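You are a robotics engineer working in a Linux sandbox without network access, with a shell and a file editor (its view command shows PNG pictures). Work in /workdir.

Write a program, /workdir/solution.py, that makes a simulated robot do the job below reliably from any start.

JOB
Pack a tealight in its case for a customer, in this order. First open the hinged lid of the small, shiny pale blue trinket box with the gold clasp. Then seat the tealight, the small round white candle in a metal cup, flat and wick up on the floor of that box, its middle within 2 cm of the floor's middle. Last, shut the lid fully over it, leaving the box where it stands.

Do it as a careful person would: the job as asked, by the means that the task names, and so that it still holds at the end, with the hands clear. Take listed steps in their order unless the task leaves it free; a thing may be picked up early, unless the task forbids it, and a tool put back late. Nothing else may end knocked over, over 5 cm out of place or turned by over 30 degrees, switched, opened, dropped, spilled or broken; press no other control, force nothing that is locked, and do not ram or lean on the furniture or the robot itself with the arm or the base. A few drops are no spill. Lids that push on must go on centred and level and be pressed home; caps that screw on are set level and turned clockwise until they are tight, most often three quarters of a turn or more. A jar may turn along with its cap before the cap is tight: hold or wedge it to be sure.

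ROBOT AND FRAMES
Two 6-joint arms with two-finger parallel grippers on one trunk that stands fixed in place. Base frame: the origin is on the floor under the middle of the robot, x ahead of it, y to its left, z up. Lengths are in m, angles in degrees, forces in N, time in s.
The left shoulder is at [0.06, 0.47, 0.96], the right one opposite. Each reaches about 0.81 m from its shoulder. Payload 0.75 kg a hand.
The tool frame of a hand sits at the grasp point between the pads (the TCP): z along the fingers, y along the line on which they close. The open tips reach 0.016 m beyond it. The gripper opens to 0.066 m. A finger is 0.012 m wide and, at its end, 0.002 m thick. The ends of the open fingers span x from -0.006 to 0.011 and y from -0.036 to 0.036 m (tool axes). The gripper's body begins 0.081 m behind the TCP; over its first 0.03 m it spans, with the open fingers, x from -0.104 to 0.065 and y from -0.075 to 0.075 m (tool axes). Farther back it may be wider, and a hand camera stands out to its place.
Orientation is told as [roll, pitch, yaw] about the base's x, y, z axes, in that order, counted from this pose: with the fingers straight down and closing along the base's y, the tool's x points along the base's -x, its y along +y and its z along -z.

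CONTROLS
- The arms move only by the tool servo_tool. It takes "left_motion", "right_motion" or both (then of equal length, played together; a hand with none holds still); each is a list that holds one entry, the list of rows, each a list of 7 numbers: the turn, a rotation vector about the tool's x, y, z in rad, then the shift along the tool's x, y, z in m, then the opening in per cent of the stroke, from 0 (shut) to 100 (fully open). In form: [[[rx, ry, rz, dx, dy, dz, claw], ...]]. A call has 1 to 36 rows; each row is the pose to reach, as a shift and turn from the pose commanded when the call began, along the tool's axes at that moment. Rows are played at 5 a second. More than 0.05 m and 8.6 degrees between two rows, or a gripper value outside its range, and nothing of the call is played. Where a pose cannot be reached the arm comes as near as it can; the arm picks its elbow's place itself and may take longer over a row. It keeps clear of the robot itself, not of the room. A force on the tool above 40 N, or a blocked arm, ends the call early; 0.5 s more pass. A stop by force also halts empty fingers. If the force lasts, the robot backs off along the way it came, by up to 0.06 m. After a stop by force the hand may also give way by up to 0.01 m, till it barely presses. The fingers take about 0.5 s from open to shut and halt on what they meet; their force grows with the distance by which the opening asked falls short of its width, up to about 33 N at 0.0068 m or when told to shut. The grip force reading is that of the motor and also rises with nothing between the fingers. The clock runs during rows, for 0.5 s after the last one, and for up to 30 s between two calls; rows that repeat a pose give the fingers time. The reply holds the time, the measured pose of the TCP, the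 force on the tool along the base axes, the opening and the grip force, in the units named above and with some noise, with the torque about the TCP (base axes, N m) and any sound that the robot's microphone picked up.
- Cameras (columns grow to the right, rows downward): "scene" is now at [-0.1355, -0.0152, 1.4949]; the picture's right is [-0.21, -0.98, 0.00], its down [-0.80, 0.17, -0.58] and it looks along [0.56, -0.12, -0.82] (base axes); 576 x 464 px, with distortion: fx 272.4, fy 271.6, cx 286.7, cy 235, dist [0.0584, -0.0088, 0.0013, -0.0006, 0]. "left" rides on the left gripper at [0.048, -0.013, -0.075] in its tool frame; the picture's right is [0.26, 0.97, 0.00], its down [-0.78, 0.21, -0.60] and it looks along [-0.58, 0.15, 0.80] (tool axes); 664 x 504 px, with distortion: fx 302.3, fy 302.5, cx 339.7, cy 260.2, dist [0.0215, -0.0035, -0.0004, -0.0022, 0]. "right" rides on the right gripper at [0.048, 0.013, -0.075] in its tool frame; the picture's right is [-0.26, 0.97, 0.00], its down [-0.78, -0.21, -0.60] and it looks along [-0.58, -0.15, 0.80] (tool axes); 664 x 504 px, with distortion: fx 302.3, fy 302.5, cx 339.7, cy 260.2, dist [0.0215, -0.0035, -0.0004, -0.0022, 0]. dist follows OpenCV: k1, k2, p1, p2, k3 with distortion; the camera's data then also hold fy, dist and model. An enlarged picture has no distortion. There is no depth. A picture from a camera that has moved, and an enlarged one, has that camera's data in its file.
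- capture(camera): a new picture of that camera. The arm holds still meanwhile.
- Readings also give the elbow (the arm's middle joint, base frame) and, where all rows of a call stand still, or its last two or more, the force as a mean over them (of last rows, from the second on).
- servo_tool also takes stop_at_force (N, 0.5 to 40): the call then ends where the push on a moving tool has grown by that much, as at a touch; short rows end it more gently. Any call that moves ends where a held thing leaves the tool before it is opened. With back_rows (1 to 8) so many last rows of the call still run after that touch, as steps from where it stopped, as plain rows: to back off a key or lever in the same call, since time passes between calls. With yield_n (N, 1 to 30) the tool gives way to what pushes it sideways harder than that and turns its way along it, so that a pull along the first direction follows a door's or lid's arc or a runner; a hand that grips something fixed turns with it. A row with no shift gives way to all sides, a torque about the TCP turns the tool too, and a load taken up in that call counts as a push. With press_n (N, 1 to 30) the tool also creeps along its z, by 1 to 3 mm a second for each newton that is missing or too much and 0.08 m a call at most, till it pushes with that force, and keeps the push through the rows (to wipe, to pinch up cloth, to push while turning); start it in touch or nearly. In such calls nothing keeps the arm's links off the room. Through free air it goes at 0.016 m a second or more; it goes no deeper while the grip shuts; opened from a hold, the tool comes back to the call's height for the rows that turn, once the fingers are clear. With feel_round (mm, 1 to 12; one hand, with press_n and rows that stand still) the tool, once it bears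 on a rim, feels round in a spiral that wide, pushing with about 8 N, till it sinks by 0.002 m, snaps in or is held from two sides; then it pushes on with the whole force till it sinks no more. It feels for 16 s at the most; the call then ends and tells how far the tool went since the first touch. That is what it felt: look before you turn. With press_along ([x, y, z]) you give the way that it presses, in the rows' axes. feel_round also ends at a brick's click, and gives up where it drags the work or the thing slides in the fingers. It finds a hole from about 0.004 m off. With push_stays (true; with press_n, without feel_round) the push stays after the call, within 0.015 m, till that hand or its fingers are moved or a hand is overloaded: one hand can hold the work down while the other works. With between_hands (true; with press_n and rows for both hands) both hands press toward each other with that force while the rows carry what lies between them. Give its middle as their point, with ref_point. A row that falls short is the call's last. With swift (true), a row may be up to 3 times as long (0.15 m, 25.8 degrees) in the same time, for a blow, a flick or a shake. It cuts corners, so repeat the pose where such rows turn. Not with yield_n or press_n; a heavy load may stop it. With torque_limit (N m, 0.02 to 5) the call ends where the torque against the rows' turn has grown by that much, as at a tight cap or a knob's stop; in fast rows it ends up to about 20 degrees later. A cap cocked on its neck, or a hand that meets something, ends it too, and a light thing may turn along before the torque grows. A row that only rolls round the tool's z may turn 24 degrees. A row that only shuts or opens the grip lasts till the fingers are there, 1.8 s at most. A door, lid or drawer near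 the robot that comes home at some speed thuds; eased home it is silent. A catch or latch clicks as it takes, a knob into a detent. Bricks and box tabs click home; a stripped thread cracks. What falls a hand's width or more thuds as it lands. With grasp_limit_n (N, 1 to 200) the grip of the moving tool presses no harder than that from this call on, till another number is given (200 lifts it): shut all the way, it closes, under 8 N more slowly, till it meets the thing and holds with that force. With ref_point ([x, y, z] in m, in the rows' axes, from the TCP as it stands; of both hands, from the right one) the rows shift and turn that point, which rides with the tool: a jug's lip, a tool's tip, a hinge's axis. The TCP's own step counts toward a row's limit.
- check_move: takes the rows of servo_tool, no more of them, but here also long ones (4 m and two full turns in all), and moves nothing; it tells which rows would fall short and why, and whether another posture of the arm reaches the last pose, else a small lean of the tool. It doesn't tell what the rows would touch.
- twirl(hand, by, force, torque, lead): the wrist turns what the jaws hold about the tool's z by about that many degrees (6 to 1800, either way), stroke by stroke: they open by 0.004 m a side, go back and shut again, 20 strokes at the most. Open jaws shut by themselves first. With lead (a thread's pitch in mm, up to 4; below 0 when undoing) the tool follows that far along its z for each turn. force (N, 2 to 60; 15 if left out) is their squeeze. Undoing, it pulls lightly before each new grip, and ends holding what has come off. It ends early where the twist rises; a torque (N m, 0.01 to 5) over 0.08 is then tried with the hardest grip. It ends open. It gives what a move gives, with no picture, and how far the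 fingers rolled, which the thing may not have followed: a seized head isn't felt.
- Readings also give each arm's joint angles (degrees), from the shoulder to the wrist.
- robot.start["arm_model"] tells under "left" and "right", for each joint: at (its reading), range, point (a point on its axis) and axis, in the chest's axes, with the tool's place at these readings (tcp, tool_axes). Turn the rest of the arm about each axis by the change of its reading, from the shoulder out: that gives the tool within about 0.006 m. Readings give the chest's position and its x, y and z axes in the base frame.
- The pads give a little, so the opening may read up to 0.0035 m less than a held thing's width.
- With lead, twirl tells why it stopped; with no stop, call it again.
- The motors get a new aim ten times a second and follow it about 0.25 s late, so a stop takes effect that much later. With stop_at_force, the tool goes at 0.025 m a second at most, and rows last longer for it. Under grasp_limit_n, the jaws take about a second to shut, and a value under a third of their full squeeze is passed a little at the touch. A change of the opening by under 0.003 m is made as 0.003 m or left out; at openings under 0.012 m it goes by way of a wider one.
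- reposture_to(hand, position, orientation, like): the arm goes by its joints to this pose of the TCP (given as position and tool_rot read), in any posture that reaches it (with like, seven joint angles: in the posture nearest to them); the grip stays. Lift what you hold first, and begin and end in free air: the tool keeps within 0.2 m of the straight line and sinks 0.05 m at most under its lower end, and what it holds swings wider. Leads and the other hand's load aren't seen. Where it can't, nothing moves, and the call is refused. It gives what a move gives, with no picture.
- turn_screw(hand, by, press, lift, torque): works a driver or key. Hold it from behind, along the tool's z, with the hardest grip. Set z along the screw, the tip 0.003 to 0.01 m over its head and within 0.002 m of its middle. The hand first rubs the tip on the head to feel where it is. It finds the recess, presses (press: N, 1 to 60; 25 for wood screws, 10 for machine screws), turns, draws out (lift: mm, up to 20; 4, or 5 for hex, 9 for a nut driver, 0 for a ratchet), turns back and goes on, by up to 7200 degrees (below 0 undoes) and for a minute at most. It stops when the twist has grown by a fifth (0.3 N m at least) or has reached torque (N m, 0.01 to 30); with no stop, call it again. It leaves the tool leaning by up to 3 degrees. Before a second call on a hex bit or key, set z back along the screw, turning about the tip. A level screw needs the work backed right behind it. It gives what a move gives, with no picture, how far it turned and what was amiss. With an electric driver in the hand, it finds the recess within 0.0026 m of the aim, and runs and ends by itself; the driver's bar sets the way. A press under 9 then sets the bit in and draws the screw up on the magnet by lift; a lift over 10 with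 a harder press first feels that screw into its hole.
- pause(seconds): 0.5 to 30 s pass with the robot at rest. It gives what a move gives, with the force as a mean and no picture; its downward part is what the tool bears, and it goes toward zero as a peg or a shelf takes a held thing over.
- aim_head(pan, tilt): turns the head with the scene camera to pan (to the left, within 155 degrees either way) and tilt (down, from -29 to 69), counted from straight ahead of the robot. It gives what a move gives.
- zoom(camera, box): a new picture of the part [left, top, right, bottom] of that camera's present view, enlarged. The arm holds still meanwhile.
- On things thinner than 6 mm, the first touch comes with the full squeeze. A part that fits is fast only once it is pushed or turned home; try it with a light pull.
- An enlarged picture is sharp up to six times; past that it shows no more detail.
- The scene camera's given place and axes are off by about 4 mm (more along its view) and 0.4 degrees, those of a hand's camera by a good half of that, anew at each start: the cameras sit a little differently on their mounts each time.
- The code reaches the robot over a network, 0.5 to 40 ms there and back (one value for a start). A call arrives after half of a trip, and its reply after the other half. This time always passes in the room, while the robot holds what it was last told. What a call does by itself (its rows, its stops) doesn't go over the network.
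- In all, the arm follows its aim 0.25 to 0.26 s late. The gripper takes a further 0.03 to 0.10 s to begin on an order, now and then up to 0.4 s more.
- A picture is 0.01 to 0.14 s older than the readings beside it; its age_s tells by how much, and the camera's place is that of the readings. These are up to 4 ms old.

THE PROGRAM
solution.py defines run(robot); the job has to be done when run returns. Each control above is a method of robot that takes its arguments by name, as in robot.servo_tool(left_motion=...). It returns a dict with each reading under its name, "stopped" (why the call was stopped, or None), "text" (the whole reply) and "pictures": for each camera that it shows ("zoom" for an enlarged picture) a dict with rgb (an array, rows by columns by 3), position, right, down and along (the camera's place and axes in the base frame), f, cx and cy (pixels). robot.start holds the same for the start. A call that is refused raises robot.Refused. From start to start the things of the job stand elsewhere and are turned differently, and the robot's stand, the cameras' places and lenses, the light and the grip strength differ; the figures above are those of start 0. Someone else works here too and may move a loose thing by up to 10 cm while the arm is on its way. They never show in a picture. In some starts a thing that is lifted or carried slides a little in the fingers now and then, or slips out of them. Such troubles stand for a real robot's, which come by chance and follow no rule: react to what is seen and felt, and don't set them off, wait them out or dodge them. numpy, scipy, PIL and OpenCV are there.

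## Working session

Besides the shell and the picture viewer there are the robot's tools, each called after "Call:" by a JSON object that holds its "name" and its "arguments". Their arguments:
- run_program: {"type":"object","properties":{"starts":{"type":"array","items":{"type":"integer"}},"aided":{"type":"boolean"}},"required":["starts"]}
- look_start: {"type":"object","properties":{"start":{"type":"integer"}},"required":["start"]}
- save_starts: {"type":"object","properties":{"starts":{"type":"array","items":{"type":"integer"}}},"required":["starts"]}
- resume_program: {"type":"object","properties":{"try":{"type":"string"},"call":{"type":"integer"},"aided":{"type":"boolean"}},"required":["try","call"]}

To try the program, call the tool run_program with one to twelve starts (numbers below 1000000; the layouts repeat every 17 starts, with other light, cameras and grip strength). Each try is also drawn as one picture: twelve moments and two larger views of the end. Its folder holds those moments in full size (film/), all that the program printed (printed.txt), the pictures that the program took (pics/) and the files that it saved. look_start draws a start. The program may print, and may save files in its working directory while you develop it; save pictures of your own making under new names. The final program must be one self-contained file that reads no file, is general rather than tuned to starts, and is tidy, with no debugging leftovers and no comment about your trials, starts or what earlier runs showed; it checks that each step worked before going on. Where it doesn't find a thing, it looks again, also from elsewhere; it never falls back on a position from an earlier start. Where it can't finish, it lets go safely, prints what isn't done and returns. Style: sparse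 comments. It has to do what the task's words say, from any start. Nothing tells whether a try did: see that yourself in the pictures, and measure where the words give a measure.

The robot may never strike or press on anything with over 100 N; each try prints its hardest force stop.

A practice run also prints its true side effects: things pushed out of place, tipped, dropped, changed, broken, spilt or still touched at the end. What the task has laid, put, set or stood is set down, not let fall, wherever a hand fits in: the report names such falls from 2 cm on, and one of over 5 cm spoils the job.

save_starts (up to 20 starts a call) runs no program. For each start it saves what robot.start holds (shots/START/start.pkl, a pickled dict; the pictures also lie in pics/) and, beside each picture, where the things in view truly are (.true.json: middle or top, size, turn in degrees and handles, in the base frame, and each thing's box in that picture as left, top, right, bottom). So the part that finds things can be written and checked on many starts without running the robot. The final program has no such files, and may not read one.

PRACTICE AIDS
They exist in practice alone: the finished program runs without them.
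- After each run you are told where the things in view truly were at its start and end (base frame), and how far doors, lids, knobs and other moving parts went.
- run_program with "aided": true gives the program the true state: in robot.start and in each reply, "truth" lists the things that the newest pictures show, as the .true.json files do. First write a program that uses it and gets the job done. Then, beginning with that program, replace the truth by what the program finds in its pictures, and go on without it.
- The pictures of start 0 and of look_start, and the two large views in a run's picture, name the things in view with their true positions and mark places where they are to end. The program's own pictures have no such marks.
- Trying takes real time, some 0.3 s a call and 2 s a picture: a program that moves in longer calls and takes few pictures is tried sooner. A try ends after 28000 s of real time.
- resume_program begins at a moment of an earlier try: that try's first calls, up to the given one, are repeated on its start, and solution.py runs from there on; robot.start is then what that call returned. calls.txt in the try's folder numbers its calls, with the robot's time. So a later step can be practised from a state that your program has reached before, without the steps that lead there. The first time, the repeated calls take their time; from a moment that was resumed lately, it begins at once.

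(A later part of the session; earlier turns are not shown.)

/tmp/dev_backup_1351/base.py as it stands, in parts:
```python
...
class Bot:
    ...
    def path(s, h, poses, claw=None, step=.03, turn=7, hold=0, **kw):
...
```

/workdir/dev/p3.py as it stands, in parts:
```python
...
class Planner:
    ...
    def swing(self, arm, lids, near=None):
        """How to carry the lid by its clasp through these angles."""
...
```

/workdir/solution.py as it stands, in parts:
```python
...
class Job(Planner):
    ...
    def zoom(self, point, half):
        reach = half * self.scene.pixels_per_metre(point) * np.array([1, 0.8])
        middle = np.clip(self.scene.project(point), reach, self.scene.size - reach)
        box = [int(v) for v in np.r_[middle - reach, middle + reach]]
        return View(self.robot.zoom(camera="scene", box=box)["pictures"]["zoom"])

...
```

View /workdir/runs/033_start103/film.png

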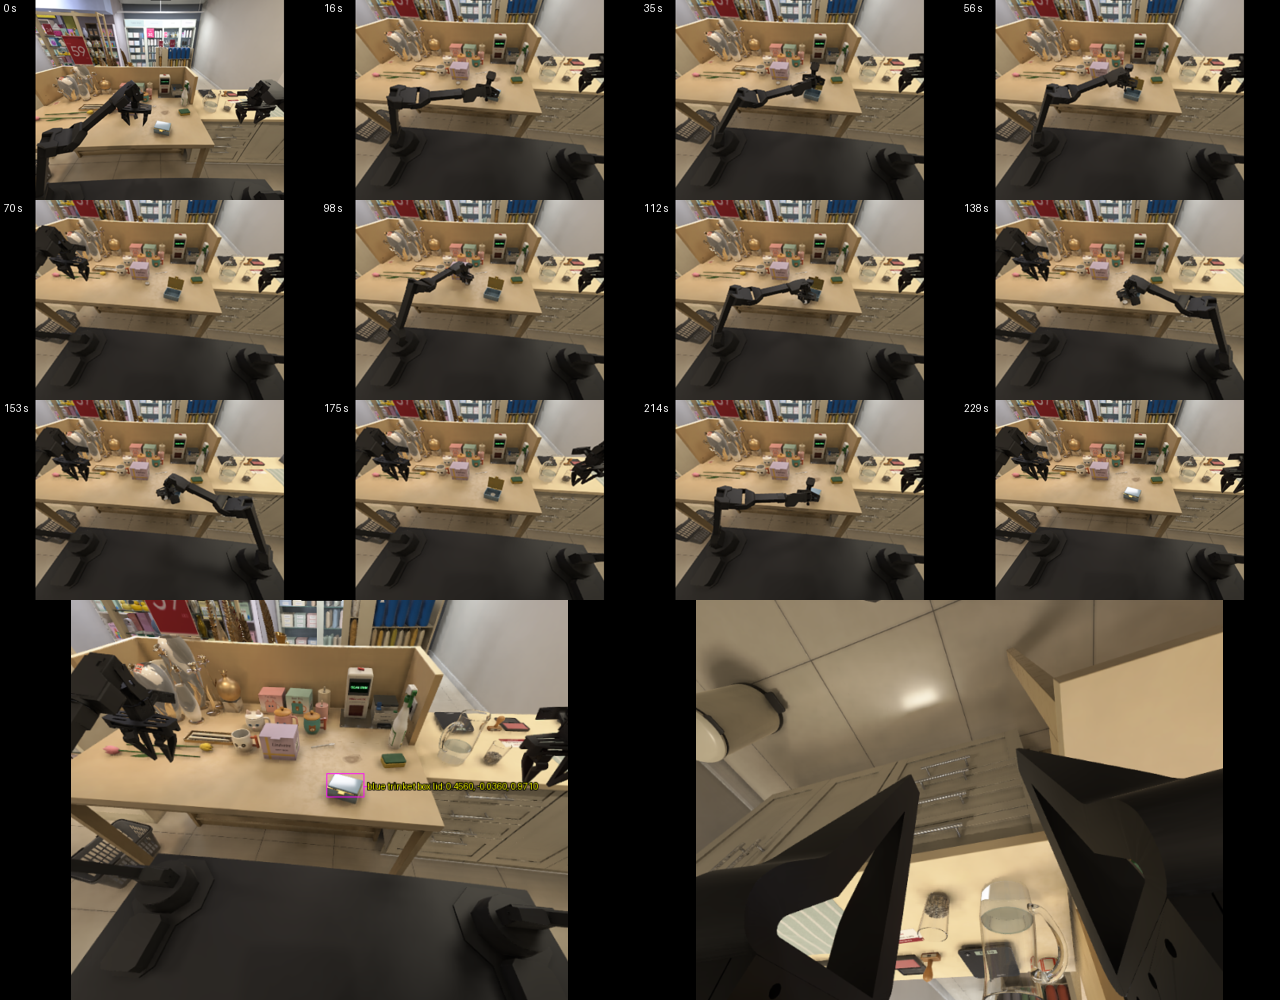

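```bash
cat > /tmp/sheet.py <<'E'
import sys,glob,os,cv2,numpy as np
tiles=[]
for run in sorted(glob.glob(f'/workdir/runs/{sys.argv[1]}*')):
    P=sorted(glob.glob(run+'/pics/*.png')); kinds=[os.path.basename(p)[4:-4] for p in P]
    # last hand picture that is followed by a zoom, before the shutting swing(s)
    ends=[i for i in range(len(P)-1) if kinds[i] in('left','right') and kinds[i+1] not in('left','right')]
    runs=[]
    for e in ends:
        s=e
        while kinds[s-1] in('left','right'): s-=1
        runs.append((s,e))
    s,e=[r for r in runs if r[1]-r[0]>=3][-1]
    im=cv2.resize(cv2.imread(P[e]),(398,302),interpolation=cv2.INTER_AREA)
    cv2.putText(im,run.split('start')[-1]+' '+os.path.basename(P[e]),(4,20),0,.6,(0,255,0),2); tiles.append(im)
while len(tiles)%4: tiles.append(np.zeros_like(tiles[0]))
cv2.imwrite(sys.argv[2],np.vstack([np.hstack(tiles[i:i+4]) for i in range(0,len(tiles),4)]))
E
python3 /tmp/sheet.py 033 /tmp/sheet033.png
```

```text
(no output)
```

View /tmp/sheet033.png

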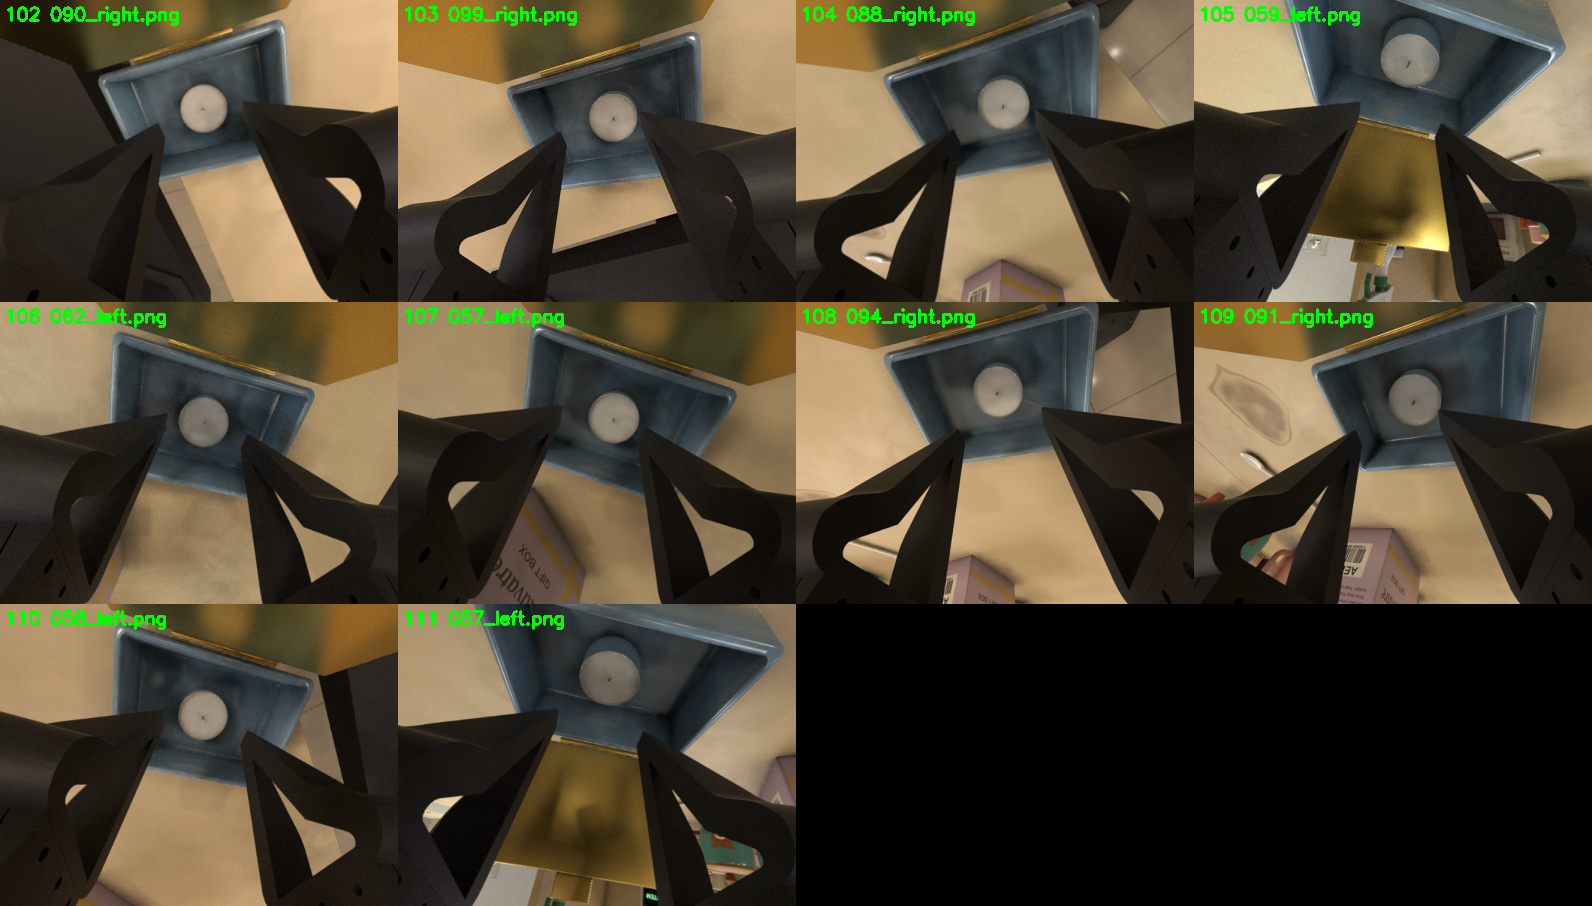

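Call:
{"name": "run_program", "arguments": {"starts": [112,113,114,115,116,117,118,1001,2002,3003,4004,5005]}}

```text
start 112: the program ran to its end; ended at 154 s after 72 calls; force stops 0; side effects: none; picture: runs/034_start112/film.png
truly, at the start (base frame, m): blue trinket box lid middle [0.394, -0.048, 0.971], turned to -0.0 degrees (shut 0.0, open 105.0); tealight middle [0.398, 0.162, 0.928], turned -74.0 degrees; blue trinket box middle [0.394, -0.048, 0.942], turned -171.0 degrees; purple gift box lid middle [0.583, 0.12, 1.036], turned to 0.1 degrees (shut 0.0, open 115.0); gift box middle [0.589, 0.12, 0.977], turned -90.0 degrees; orange-handled panda mug middle [0.601, 0.295, 0.96], turned -90.0 degrees
truly, at the end (base frame, m): blue trinket box lid middle [0.395, -0.048, 0.971], turned to -0.0 degrees (shut 0.0, open 105.0); orange-handled panda mug middle [0.601, 0.295, 0.96], turned -90.0 degrees; sponge middle [0.62, -0.35, 0.936]; artificial tulip middle [0.636, 0.716, 0.935], turned -90.0 degrees
truly, parts that move: blue trinket box lid turns from 0 (shut) to 105 (open) degrees: -0 at the start, -0 to 105 on the way, -0 at the end; purple gift box lid turns from 0 (shut) to 115 (open) degrees: 0.1 at the start, 0.1 to 0.1 on the way, 0.1 at the end; spray bottle trigger turns from 0 (shut) to 20 (open) degrees: -0 at the start, -0 to -0 on the way, -0 at the end
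The tealight is packed and the lid is shut.

start 113: the program ran to its end; ended at 137 s after 61 calls; force stops 0; side effects: none; picture: runs/034_start113/film.png
truly, at the start (base frame, m): blue trinket box lid middle [0.384, 0.009, 0.971], turned to -0.0 degrees (shut 0.0, open 105.0); tealight middle [0.332, 0.195, 0.928], turned -13.0 degrees; blue trinket box middle [0.384, 0.009, 0.942], turned 173.0 degrees; purple gift box lid middle [0.599, 0.202, 1.036], turned to 0.1 degrees (shut 0.0, open 115.0); sponge middle [0.57, -0.3, 0.936]; water jug middle [0.65, -0.56, 1.005], turned 110.0 degrees; gift box middle [0.605, 0.202, 0.977], turned -90.0 degrees; spray bottle trigger middle [0.693, -0.33, 1.145], turned to -0.0 degrees (shut 0.0, open 20.0)
truly, at the end (base frame, m): blue trinket box lid middle [0.383, 0.01, 0.971], turned to -0.0 degrees (shut 0.0, open 105.0); sponge middle [0.57, -0.3, 0.936]; orange-handled panda mug middle [0.617, 0.377, 0.96], turned -90.0 degrees; water jug middle [0.65, -0.56, 1.005], turned 110.0 degrees; artificial tulip middle [0.586, 0.766, 0.935], turned -90.0 degrees; spray bottle trigger middle [0.693, -0.33, 1.145], turned to -0.0 degrees (shut 0.0, open 20.0); purple gift box lid middle [0.599, 0.202, 1.036], turned to 0.1 degrees (shut 0.0, open 115.0)
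truly, parts that move: blue trinket box lid turns from 0 (shut) to 105 (open) degrees: -0 at the start, -0 to 105 on the way, -0 at the end; purple gift box lid turns from 0 (shut) to 115 (open) degrees: 0.1 at the start, 0.1 to 0.1 on the way, 0.1 at the end; spray bottle trigger turns from 0 (shut) to 20 (open) degrees: -0 at the start, -0 to -0 on the way, -0 at the end
The tealight is packed and the lid is shut.

start 114: the program ran to its end; ended at 142 s after 66 calls; force stops 0; side effects: none; picture: runs/034_start114/film.png
truly, at the start (base frame, m): blue trinket box lid middle [0.375, -0.08, 0.971], turned to -0.0 degrees (shut 0.0, open 105.0); tealight middle [0.328, 0.115, 0.928], turned -98.0 degrees; blue trinket box middle [0.375, -0.08, 0.942], turned -158.0 degrees; purple gift box lid middle [0.563, 0.12, 1.036], turned to 0.1 degrees (shut 0.0, open 115.0); gift box middle [0.569, 0.12, 0.977], turned -90.0 degrees; sponge middle [0.57, -0.35, 0.936]; orange-handled panda mug middle [0.581, 0.295, 0.96], turned -90.0 degrees; china spoon middle [0.644, -0.07, 0.924], turned -70.0 degrees; spray bottle trigger middle [0.693, -0.38, 1.145], turned to -0.0 degrees (shut 0.0, open 20.0)
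truly, at the end (base frame, m): blue trinket box lid middle [0.377, -0.083, 0.971], turned to -0.0 degrees (shut 0.0, open 105.0); tealight middle [0.379, -0.089, 0.933], turned -58.0 degrees; trinket blue top [0.377, -0.084, 0.925], turned -158.0 degrees; sponge middle [0.57, -0.35, 0.936]; artificial tulip middle [0.586, 0.716, 0.935], turned -90.0 degrees; orange-handled panda mug middle [0.581, 0.295, 0.96], turned -90.0 degrees; spray bottle trigger middle [0.693, -0.38, 1.145], turned to -0.0 degrees (shut 0.0, open 20.0); water jug middle [0.65, -0.61, 1.005], turned 110.0 degrees; taper candle middle [0.661, 0.552, 0.931], turned 4.0 degrees
truly, parts that move: blue trinket box lid turns from 0 (shut) to 105 (open) degrees: -0 at the start, -0 to 105 on the way, -0 at the end; purple gift box lid turns from 0 (shut) to 115 (open) degrees: 0.1 at the start, 0.1 to 0.1 on the way, 0.1 at the end; spray bottle trigger turns from 0 (shut) to 20 (open) degrees: -0 at the start, -0 to -0 on the way, -0 at the end
The tealight is packed and the lid is shut.

start 115: the program ran to its end; ended at 246 s after 102 calls; force stops 1, the hardest at 40 N; side effects: none; picture: runs/034_start115/film.png
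truly, at the start (base frame, m): blue trinket box lid middle [0.427, -0.022, 0.971], turned to -0.0 degrees (shut 0.0, open 105.0); tealight middle [0.375, 0.124, 0.928], turned -125.0 degrees; blue trinket box middle [0.427, -0.021, 0.942], turned 12.0 degrees; purple gift box lid middle [0.649, 0.19, 1.036], turned to 0.1 degrees (shut 0.0, open 115.0)
truly, at the end (base frame, m): blue trinket box lid middle [0.429, -0.022, 0.971], turned to -0.0 degrees (shut 0.0, open 105.0); tealight middle [0.427, -0.017, 0.933], turned -54.0 degrees; sponge middle [0.62, -0.3, 0.936]; orange-handled panda mug middle [0.667, 0.365, 0.96], turned -90.0 degrees; artificial tulip middle [0.636, 0.766, 0.935], turned -90.0 degrees
truly, parts that move: blue trinket box lid turns from 0 (shut) to 105 (open) degrees: -0 at the start, -0 to 102.2 on the way, -0 at the end; purple gift box lid turns from 0 (shut) to 115 (open) degrees: 0.1 at the start, 0.1 to 0.1 on the way, 0.1 at the end; spray bottle trigger turns from 0 (shut) to 20 (open) degrees: -0 at the start, -0 to -0 on the way, -0 at the end
Setback: the tealight is not where it was.
Setback: stopped in row 2 (right hand): the force on the tool passed its limit at 40 N (the readings are from after the stop); the commanded pose is now the measured one.
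The tealight is packed and the lid is shut.

start 116: the program ran to its end; ended at 153 s after 68 calls; force stops 0; side effects: none; picture: runs/034_start116/film.png
truly, at the start (base frame, m): blue trinket box lid middle [0.428, -0.012, 0.971], turned to -0.0 degrees (shut 0.0, open 105.0); tealight middle [0.471, 0.17, 0.928], turned 116.0 degrees; blue trinket box middle [0.428, -0.012, 0.942], turned -101.0 degrees; purple gift box lid middle [0.639, 0.12, 1.036], turned to 0.1 degrees (shut 0.0, open 115.0); gift box middle [0.645, 0.12, 0.977], turned -90.0 degrees
truly, at the end (base frame, m): blue trinket box lid middle [0.426, -0.01, 0.971], turned to -0.0 degrees (shut 0.0, open 105.0)
truly, parts that move: blue trinket box lid turns from 0 (shut) to 105 (open) degrees: -0 at the start, -0 to 105 on the way, -0 at the end; purple gift box lid turns from 0 (shut) to 115 (open) degrees: 0.1 at the start, 0.1 to 0.1 on the way, 0.1 at the end
The tealight is packed and the lid is shut.

start 117: the program ran to its end; ended at 191 s after 82 calls; force stops 0; side effects: none; picture: runs/034_start117/film.png
truly, at the start (base frame, m): blue trinket box lid middle [0.362, 0.062, 0.971], turned to -0.0 degrees (shut 0.0, open 105.0); tealight middle [0.316, 0.325, 0.928], turned 131.0 degrees; trinket blue top [0.362, 0.062, 0.925], turned -69.0 degrees; blue trinket box middle [0.362, 0.062, 0.942], turned -69.0 degrees; purple gift box lid middle [0.58, 0.22, 1.036], turned to 0.1 degrees (shut 0.0, open 115.0); gift box middle [0.586, 0.22, 0.977], turned -90.0 degrees; orange-handled panda mug middle [0.598, 0.395, 0.96], turned -90.0 degrees; water jug middle [0.7, -0.51, 1.005], turned 110.0 degrees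; sponge middle [0.62, -0.25, 0.936]
truly, at the end (base frame, m): blue trinket box lid middle [0.363, 0.062, 0.971], turned to -0.0 degrees (shut 0.0, open 105.0); orange-handled panda mug middle [0.598, 0.395, 0.96], turned -90.0 degrees; purple gift box lid middle [0.58, 0.22, 1.036], turned to 0.1 degrees (shut 0.0, open 115.0); gift box middle [0.586, 0.22, 0.977], turned -90.0 degrees; water jug middle [0.7, -0.51, 1.005], turned 110.0 degrees
truly, parts that move: blue trinket box lid turns from 0 (shut) to 105 (open) degrees: -0 at the start, -0 to 102.5 on the way, -0 at the end; purple gift box lid turns from 0 (shut) to 115 (open) degrees: 0.1 at the start, 0.1 to 0.1 on the way, 0.1 at the end
Setback: the tealight is not where it was.
The tealight is packed and the lid is shut.

start 118: the program ran to its end; ended at 167 s after 75 calls; force stops 0; side effects: none; picture: runs/034_start118/film.png
truly, at the start (base frame, m): blue trinket box lid middle [0.436, -0.067, 0.971], turned to -0.0 degrees (shut 0.0, open 105.0); tealight middle [0.3, 0.126, 0.928], turned -21.0 degrees; blue trinket box middle [0.436, -0.067, 0.942], turned -116.0 degrees; purple gift box lid middle [0.59, 0.27, 1.036], turned to 0.1 degrees (shut 0.0, open 115.0); gift box middle [0.596, 0.27, 0.977], turned -90.0 degrees; sponge middle [0.62, -0.2, 0.936]
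truly, at the end (base frame, m): blue trinket box lid middle [0.442, -0.067, 0.971], turned to -0.0 degrees (shut 0.0, open 105.0); tealight middle [0.445, -0.069, 0.933], turned -124.0 degrees; purple gift box lid middle [0.59, 0.27, 1.036], turned to 0.1 degrees (shut 0.0, open 115.0); orange-handled panda mug middle [0.609, 0.445, 0.96], turned -90.0 degrees; gift box middle [0.596, 0.27, 0.977], turned -90.0 degrees; water jug middle [0.7, -0.46, 1.005], turned 110.0 degrees
truly, parts that move: blue trinket box lid turns from 0 (shut) to 105 (open) degrees: -0 at the start, -0 to 100.1 on the way, -0 at the end; purple gift box lid turns from 0 (shut) to 115 (open) degrees: 0.1 at the start, 0.1 to 0.1 on the way, 0.1 at the end; spray bottle trigger turns from 0 (shut) to 20 (open) degrees: -0 at the start, -0 to -0 on the way, -0 at the end
The tealight is packed and the lid is shut.

start 1001: the program ran to its end; ended at 156 s after 68 calls; force stops 0; side effects: none; picture: runs/034_start1001/film.png
truly, at the start (base frame, m): blue trinket box lid middle [0.362, 0.062, 0.971], turned to -0.0 degrees (shut 0.0, open 105.0); tealight middle [0.316, 0.325, 0.928], turned 131.0 degrees; trinket blue top [0.362, 0.062, 0.925], turned -69.0 degrees; blue trinket box middle [0.362, 0.062, 0.942], turned -69.0 degrees; purple gift box lid middle [0.58, 0.22, 1.036], turned to 0.1 degrees (shut 0.0, open 115.0); gift box middle [0.586, 0.22, 0.977], turned -90.0 degrees; orange-handled panda mug middle [0.598, 0.395, 0.96], turned -90.0 degrees; water jug middle [0.7, -0.51, 1.005], turned 110.0 degrees; sponge middle [0.62, -0.25, 0.936]
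truly, at the end (base frame, m): blue trinket box lid middle [0.365, 0.065, 0.971], turned to -0.0 degrees (shut 0.0, open 105.0); orange-handled panda mug middle [0.598, 0.395, 0.96], turned -90.0 degrees; purple gift box lid middle [0.58, 0.22, 1.036], turned to 0.1 degrees (shut 0.0, open 115.0); gift box middle [0.586, 0.22, 0.977], turned -90.0 degrees; water jug middle [0.7, -0.51, 1.005], turned 110.0 degrees
truly, parts that move: blue trinket box lid turns from 0 (shut) to 105 (open) degrees: -0 at the start, -0 to 105 on the way, -0 at the end; purple gift box lid turns from 0 (shut) to 115 (open) degrees: 0.1 at the start, 0.1 to 0.1 on the way, 0.1 at the end
The tealight is packed and the lid is shut.

start 2002: the program ran to its end; ended at 209 s after 93 calls; force stops 0; side effects: none; picture: runs/034_start2002/film.png
truly, at the start (base frame, m): blue trinket box lid middle [0.427, -0.022, 0.971], turned to -0.0 degrees (shut 0.0, open 105.0); tealight middle [0.375, 0.124, 0.928], turned -125.0 degrees; blue trinket box middle [0.427, -0.021, 0.942], turned 12.0 degrees; purple gift box lid middle [0.649, 0.19, 1.036], turned to 0.1 degrees (shut 0.0, open 115.0)
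truly, at the end (base frame, m): blue trinket box lid middle [0.429, -0.022, 0.971], turned to -0.0 degrees (shut 0.0, open 105.0); tealight middle [0.429, -0.018, 0.933], turned 59.0 degrees; sponge middle [0.62, -0.3, 0.936]; orange-handled panda mug middle [0.667, 0.365, 0.96], turned -90.0 degrees; artificial tulip middle [0.636, 0.766, 0.935], turned -90.0 degrees
truly, parts that move: blue trinket box lid turns from 0 (shut) to 105 (open) degrees: -0 at the start, -0 to 105 on the way, -0 at the end; purple gift box lid turns from 0 (shut) to 115 (open) degrees: 0.1 at the start, 0.1 to 0.1 on the way, 0.1 at the end; spray bottle trigger turns from 0 (shut) to 20 (open) degrees: -0 at the start, -0 to -0 on the way, -0 at the end
The tealight is packed and the lid is shut.

start 3003: the program ran to its end; ended at 148 s after 65 calls; force stops 0; side effects: none; picture: runs/034_start3003/film.png
truly, at the start (base frame, m): blue trinket box lid middle [0.384, 0.009, 0.971], turned to -0.0 degrees (shut 0.0, open 105.0); tealight middle [0.332, 0.195, 0.928], turned -13.0 degrees; blue trinket box middle [0.384, 0.009, 0.942], turned 173.0 degrees; purple gift box lid middle [0.599, 0.202, 1.036], turned to 0.1 degrees (shut 0.0, open 115.0); gift box middle [0.605, 0.202, 0.977], turned -90.0 degrees; sponge middle [0.57, -0.3, 0.936]; orange-handled panda mug middle [0.617, 0.377, 0.96], turned -90.0 degrees
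truly, at the end (base frame, m): blue trinket box lid middle [0.383, 0.012, 0.971], turned to -0.0 degrees (shut 0.0, open 105.0); sponge middle [0.57, -0.3, 0.936]; orange-handled panda mug middle [0.617, 0.377, 0.96], turned -90.0 degrees; water jug middle [0.65, -0.56, 1.005], turned 110.0 degrees; artificial tulip middle [0.586, 0.766, 0.935], turned -90.0 degrees; spray bottle trigger middle [0.693, -0.33, 1.145], turned to -0.0 degrees (shut 0.0, open 20.0); purple gift box lid middle [0.599, 0.202, 1.036], turned to 0.1 degrees (shut 0.0, open 115.0)
truly, parts that move: blue trinket box lid turns from 0 (shut) to 105 (open) degrees: -0 at the start, -0 to 105 on the way, -0 at the end; purple gift box lid turns from 0 (shut) to 115 (open) degrees: 0.1 at the start, 0.1 to 0.1 on the way, 0.1 at the end; spray bottle trigger turns from 0 (shut) to 20 (open) degrees: -0 at the start, -0 to -0 on the way, -0 at the end
The tealight is packed and the lid is shut.

start 4004: the program ran to its end; ended at 143 s after 65 calls; force stops 0; side effects: none; picture: runs/034_start4004/film.png
truly, at the start (base frame, m): blue trinket box lid middle [0.423, -0.012, 0.971], turned to -0.0 degrees (shut 0.0, open 105.0); tealight middle [0.488, 0.242, 0.928], turned -158.0 degrees; blue trinket box middle [0.423, -0.012, 0.942], turned -127.0 degrees; purple gift box lid middle [0.632, 0.17, 1.036], turned to 0.1 degrees (shut 0.0, open 115.0); gift box middle [0.638, 0.17, 0.977], turned -90.0 degrees; orange-handled panda mug middle [0.65, 0.345, 0.96], turned -90.0 degrees
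truly, at the end (base frame, m): blue trinket box lid middle [0.422, -0.011, 0.971], turned to -0.0 degrees (shut 0.0, open 105.0); orange-handled panda mug middle [0.65, 0.345, 0.96], turned -90.0 degrees
truly, parts that move: blue trinket box lid turns from 0 (shut) to 105 (open) degrees: -0 at the start, -0 to 105 on the way, -0 at the end; purple gift box lid turns from 0 (shut) to 115 (open) degrees: 0.1 at the start, 0.1 to 0.1 on the way, 0.1 at the end; spray bottle trigger turns from 0 (shut) to 20 (open) degrees: -0 at the start, -0 to -0 on the way, -0 at the end
The tealight is packed and the lid is shut.

start 5005: the program ran to its end; ended at 186 s after 86 calls; force stops 0; side effects: none; picture: runs/034_start5005/film.png
truly, at the start (base frame, m): blue trinket box lid middle [0.454, -0.083, 0.971], turned to -0.0 degrees (shut 0.0, open 105.0); tealight middle [0.365, 0.212, 0.928], turned -147.0 degrees; blue trinket box middle [0.454, -0.083, 0.942], turned 176.0 degrees; orange-handled panda mug middle [0.623, 0.345, 0.96], turned -90.0 degrees; artificial tulip middle [0.636, 0.766, 0.935], turned -90.0 degrees; purple gift box lid middle [0.605, 0.17, 1.036], turned to 0.1 degrees (shut 0.0, open 115.0)
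truly, at the end (base frame, m): blue trinket box lid middle [0.455, -0.09, 0.971], turned to -0.0 degrees (shut 0.0, open 105.0); tealight middle [0.456, -0.091, 0.933], turned 105.0 degrees; trinket blue top [0.455, -0.091, 0.925], turned 177.0 degrees; orange-handled panda mug middle [0.623, 0.345, 0.96], turned -90.0 degrees; sponge middle [0.62, -0.3, 0.936]; artificial tulip middle [0.636, 0.766, 0.935], turned -90.0 degrees; purple gift box lid middle [0.605, 0.17, 1.036], turned to 0.1 degrees (shut 0.0, open 115.0)
truly, parts that move: blue trinket box lid turns from 0 (shut) to 105 (open) degrees: -0 at the start, -0 to 105 on the way, -0 at the end; purple gift box lid turns from 0 (shut) to 115 (open) degrees: 0.1 at the start, 0.1 to 0.1 on the way, 0.1 at the end; spray bottle trigger turns from 0 (shut) to 20 (open) degrees: -0 at the start, -0 to -0 on the way, -0 at the end
The tealight is packed and the lid is shut.
```

```bash
python3 /tmp/sheet.py 034 /tmp/sheet034.png; cd /workdir/runs/034_start115; ls film; ls pics/*.png | tr '\n' ' '; echo; sed -n 35,85p calls.txt | tr '\n' ';' | cut -c1-2500
```

```text
00_0s.png
01_5s.png
02_22s.png
03_36s.png
04_61s.png
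05_90s.png
06_103s.png
07_135s.png
08_161s.png
09_185s.png
10_225s.png
11_246s.png
pics/000_left.png pics/000_right.png pics/000_scene.png pics/005_scene.png pics/006_zoom.png pics/007_zoom.png pics/008_zoom.png pics/009_zoom.png pics/010_zoom.png pics/015_right.png pics/018_right.png pics/031_zoom.png pics/032_zoom.png pics/033_zoom.png pics/036_left.png pics/041_zoom.png pics/042_zoom.png pics/043_zoom.png pics/048_right.png pics/053_right.png pics/056_right.png pics/069_zoom.png pics/070_zoom.png pics/071_zoom.png pics/077_right.png pics/081_right.png pics/085_right.png pics/091_right.png pics/096_right.png pics/105_right.png pics/108_zoom.png pics/112_right.png pics/114_right.png pics/126_zoom.png 
35 72.8 s servo_tool;36 80.7 s servo_tool;37 81.5 s servo_tool;38 81.5 s capture;39 90.2 s servo_tool;40 97.0 s servo_tool;41 97.0 s capture;42 103.4 s servo_tool;43 103.5 s capture;44 105.8 s servo_tool;45 106.9 s servo_tool;46 107.9 s servo_tool;47 109.1 s servo_tool;48 111.0 s servo_tool;49 112.2 s servo_tool;50 113.1 s servo_tool;51 121.0 s servo_tool;52 123.7 s servo_tool;53 124.5 s reposture_to;54 124.6 s zoom;55 125.0 s zoom;56 125.1 s zoom;57 135.2 s servo_tool;58 136.1 s servo_tool;59 137.3 s servo_tool;60 138.2 s servo_tool;61 138.3 s capture;62 147.1 s servo_tool;63 153.7 s servo_tool;64 153.7 s capture;65 160.6 s servo_tool;66 161.9 s servo_tool;67 162.0 s capture;68 164.3 s servo_tool;69 165.3 s servo_tool;70 168.2 s servo_tool;71 170.2 s servo_tool;72 170.2 s capture;73 178.7 s servo_tool;74 184.7 s servo_tool;75 185.6 s servo_tool;76 185.7 s capture;77 187.7 s servo_tool;78 188.6 s servo_tool;79 190.2 s servo_tool;80 191.9 s servo_tool;81 192.9 s servo_tool;82 194.2 s servo_tool;83 196.2 s servo_tool;84 196.2 s capture;85 201.5 s servo_tool;
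```

View /tmp/sheet034.png

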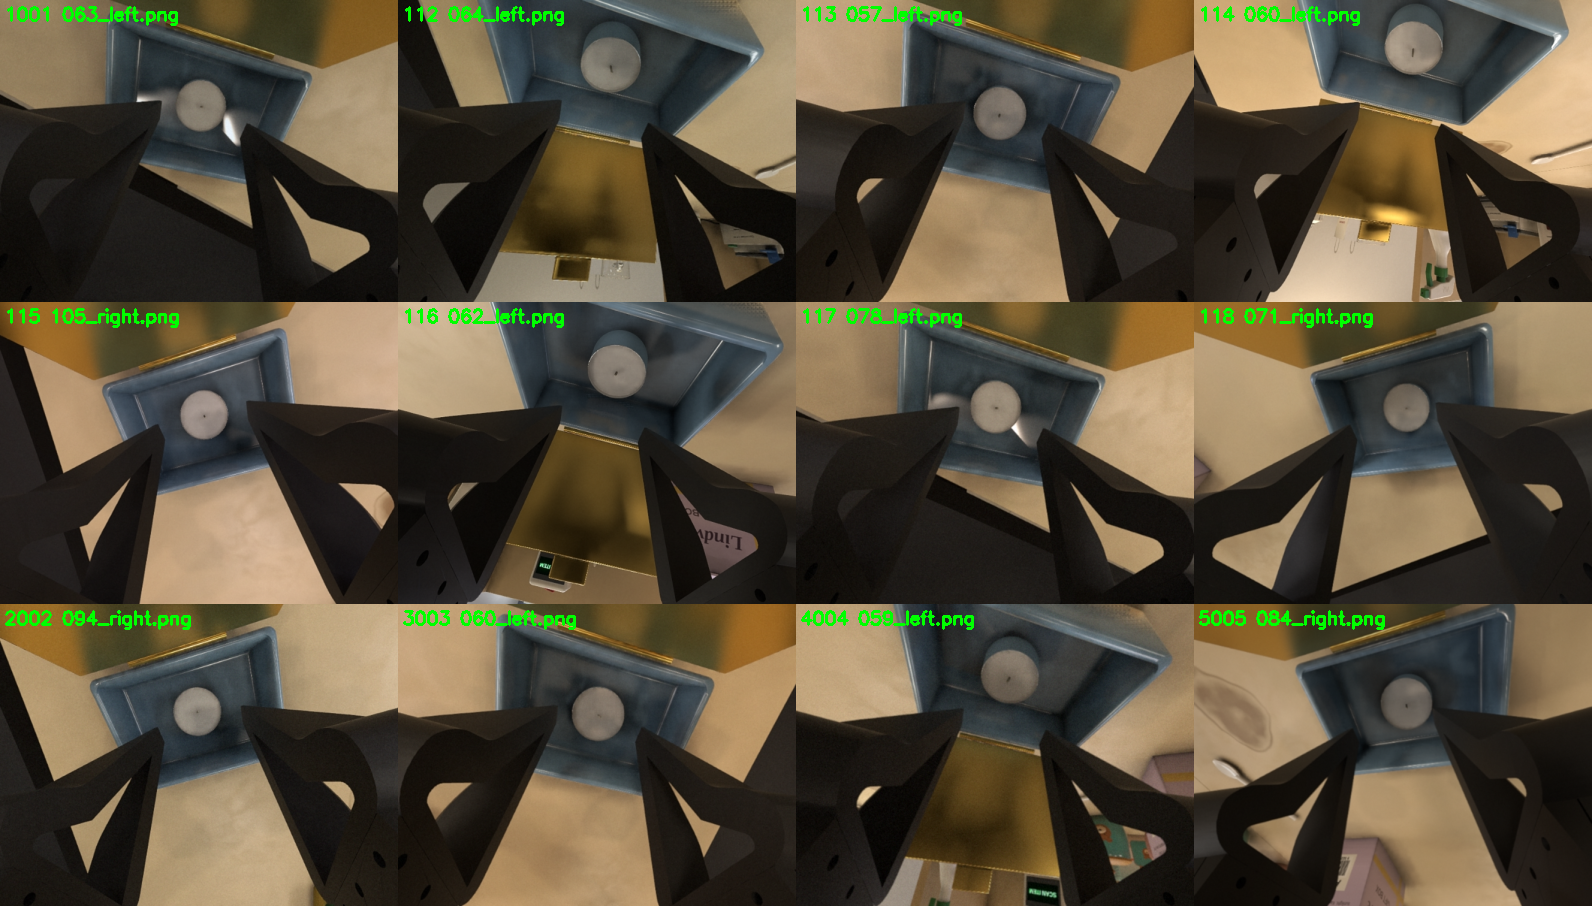

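View /workdir/runs/034_start115/film.png

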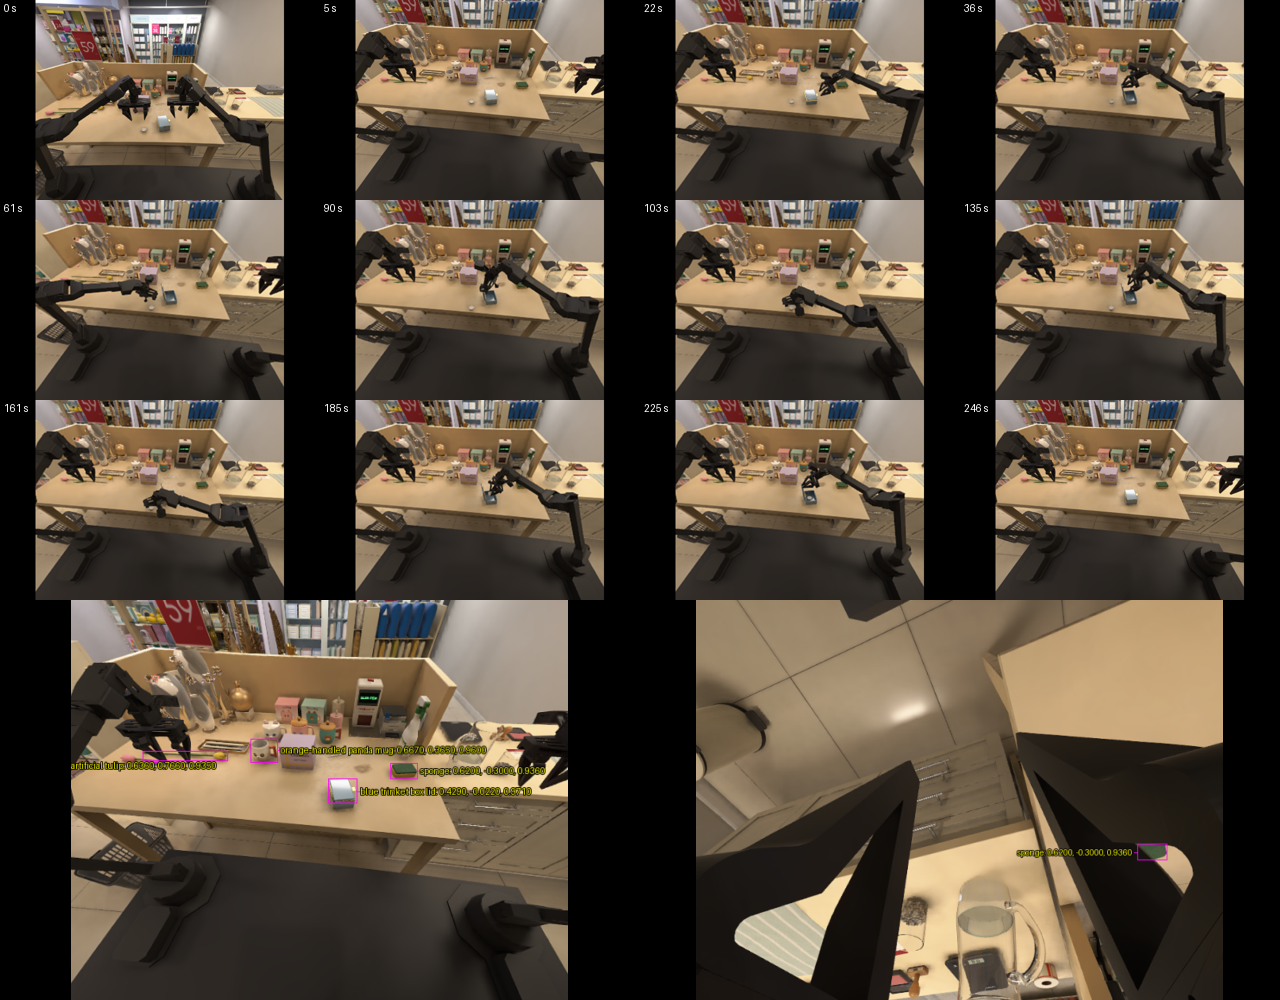

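```bash
cd /workdir; cmp solution.py dev/final_v1.py && cat dev/p1.py dev/p2.py dev/p3.py > solution.py && cat >> solution.py <<'E'

def run(robot):
    s = robot.start
    print(s["text"][:900])
    q = s["right_joint angles"]
    print([ (t["name"], t.get("centre")) for t in s.get("truth", []) if "tealight" in t["name"]])
    bend = np.radians(q[3] - 11.23)
    print("stretch", np.sqrt(.3059**2 + .3**2 + 2*.3059*.3*np.cos(bend)))
    robot.capture(camera="right")
    robot.zoom(camera="scene", box=[230, 190, 330, 270])
E
python3 -m py_compile solution.py
```

```text
(no output)
```

Call:
{"name": "resume_program", "arguments": {"try": "034_start115", "call": 46, "aided": true}}

```text
start 115: the program ran to its end; ended at 108 s after 2 calls; force stops 1, the hardest at 40 N; side effects: none; picture: runs/035_start115/film.png
truly, at the start (base frame, m): blue trinket box lid middle [0.427, -0.022, 0.971], turned to -0.0 degrees (shut 0.0, open 105.0); tealight middle [0.375, 0.124, 0.928], turned -125.0 degrees; blue trinket box middle [0.427, -0.021, 0.942], turned 12.0 degrees; purple gift box lid middle [0.649, 0.19, 1.036], turned to 0.1 degrees (shut 0.0, open 115.0)
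truly, at the end (base frame, m): blue trinket box lid middle [0.414, 0.038, 1.008], turned to 102.1 degrees (shut 0.0, open 105.0); tealight middle [0.313, 0.116, 0.928], turned -126.0 degrees; blue trinket box middle [0.427, -0.02, 0.942], turned 13.0 degrees; gift box middle [0.655, 0.19, 0.977], turned -90.0 degrees; purple gift box lid middle [0.649, 0.19, 1.036], turned to 0.1 degrees (shut 0.0, open 115.0); orange-handled panda mug middle [0.667, 0.365, 0.96], turned -90.0 degrees; china spoon middle [0.73, -0.001, 0.924], turned -70.0 degrees; artificial tulip middle [0.636, 0.766, 0.935], turned -90.0 degrees
truly, parts that move: blue trinket box lid turns from 0 (shut) to 105 (open) degrees: -0 at the start, -0 to 102.1 on the way, 102.1 at the end; purple gift box lid turns from 0 (shut) to 115 (open) degrees: 0.1 at the start, 0.1 to 0.1 on the way, 0.1 at the end
time_s: 107.9
left_position: [0.2999, 0.4701, 1.1682]
left_tool_rot: [0.1, 0.4, 0.0]
left_force: [-0.2, -0.3, -1.8]
left_moment: [0.02, -0.36, 0.0]
left_finger_gap: 0.0659
left_finger_force: 0.0
left_joint angles: [0.1, -18.7, 0.0, 88.3, -0.2, 110.8, 0.0]
left_elbow: [0.0201, 0.4701, 1.263]
right_position: [0.2999, 0.1219, 0.9411]
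right_tool_rot: [-5.7, 23.9, -149.8]
right_force: [-1.0, -5.5, -2.5]
right_moment: [0.05, 0.12, 0.05]
right_finger_gap: 0.0659
right_finger_force: 0.1
right_joint angles: [71.4, 48.4, 0.0, 40.1, -11.8, 69.8, -138.2]
right_elbow: [0.1442, -0.2199, 1.1151]
right joints allow a turn about the tool's z of: [310.0, -30.0]
chest position: [-0.0001, -0.0001, 0.9602]
chest axes: [[1.0, 0.0, 0.0], [0.0, 1.0, 0.0], [0.0, 0.0, 1.0]]
head pan, tilt: [6.1, 48.0]
stops so far: 1, the hardest at 40 N
stopped in row 2 (right hand): the force on the tool passed its limit at 40 
[('tealight', [0.313, 0.116, 0.928])]
stretch 0.5867742251769659
```

Call:
{"name": "resume_program", "arguments": {"try": "034_start115", "call": 47, "aided": true}}

```text
start 115: the program ran to its end; ended at 109 s after 2 calls; force stops 1, the hardest at 40 N; side effects: none; picture: runs/036_start115/film.png
truly, at the start (base frame, m): blue trinket box lid middle [0.427, -0.022, 0.971], turned to -0.0 degrees (shut 0.0, open 105.0); tealight middle [0.375, 0.124, 0.928], turned -125.0 degrees; blue trinket box middle [0.427, -0.021, 0.942], turned 12.0 degrees; purple gift box lid middle [0.649, 0.19, 1.036], turned to 0.1 degrees (shut 0.0, open 115.0)
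truly, at the end (base frame, m): blue trinket box lid middle [0.414, 0.038, 1.008], turned to 102.1 degrees (shut 0.0, open 105.0); tealight middle [0.313, 0.116, 0.928], turned -126.0 degrees; blue trinket box middle [0.427, -0.02, 0.942], turned 13.0 degrees; gift box middle [0.655, 0.19, 0.977], turned -90.0 degrees; purple gift box lid middle [0.649, 0.19, 1.036], turned to 0.1 degrees (shut 0.0, open 115.0); orange-handled panda mug middle [0.667, 0.365, 0.96], turned -90.0 degrees; china spoon middle [0.73, -0.001, 0.924], turned -70.0 degrees; artificial tulip middle [0.636, 0.766, 0.935], turned -90.0 degrees
truly, parts that move: blue trinket box lid turns from 0 (shut) to 105 (open) degrees: -0 at the start, -0 to 102.1 on the way, 102.1 at the end; purple gift box lid turns from 0 (shut) to 115 (open) degrees: 0.1 at the start, 0.1 to 0.1 on the way, 0.1 at the end
time_s: 109.1
left_position: [0.2999, 0.4701, 1.1682]
left_tool_rot: [0.1, 0.4, 0.0]
left_force: [-0.1, -0.4, -1.7]
left_mean force: [-0.64, -0.23, -2.05]
left_moment: [-0.01, -0.31, 0.01]
left_finger_gap: 0.0659
left_finger_force: 0.0
left_joint angles: [0.1, -18.7, 0.0, 88.3, -0.2, 110.8, 0.0]
left_elbow: [0.0202, 0.4701, 1.263]
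right_position: [0.2995, 0.122, 0.9411]
right_tool_rot: [-5.7, 23.9, -149.7]
right_force: [-1.5, -5.5, -0.9]
right_mean force: [-1.65, -6.11, -1.24]
right_moment: [0.07, 0.07, 0.06]
right_finger_gap: 0.0659
right_finger_force: 0.0
right_joint angles: [71.4, 48.4, 0.0, 40.1, -11.8, 69.8, -138.2]
right_elbow: [0.144, -0.2201, 1.1147]
right joints allow a turn about the tool's z of: [310.0, -30.0]
chest position: [-0.0001, -0.0001, 0.9602]
chest axes: [[1.0, 0.0, 0.0], [0.0, 1.0, 0.0], [0.0, 0.0, 1.0]]
head pan, tilt: [6.1, 48.0]
stops so far: 1, the hardest at 40
[('tealight', [0.313, 0.116, 0.928])]
stretch 0.5867742251769659
```

```bash
cd /workdir; cp dev/final_v1.py solution.py; ls -d runs/03[5-9]*; ls runs/035*/pics runs/036*/pics | tail -30
```

```text
runs/035_start115
runs/036_start115
runs/035_start115/pics:
061_right.json
061_right.png
062_zoom.json
062_zoom.png

runs/036_start115/pics:
063_right.json
063_right.png
064_zoom.json
064_zoom.png
```

```bash
cd /workdir; cmp solution.py dev/final_v1.py && cmp solution.py runs/034_start112/solution.py && echo same
```

```text
same
```

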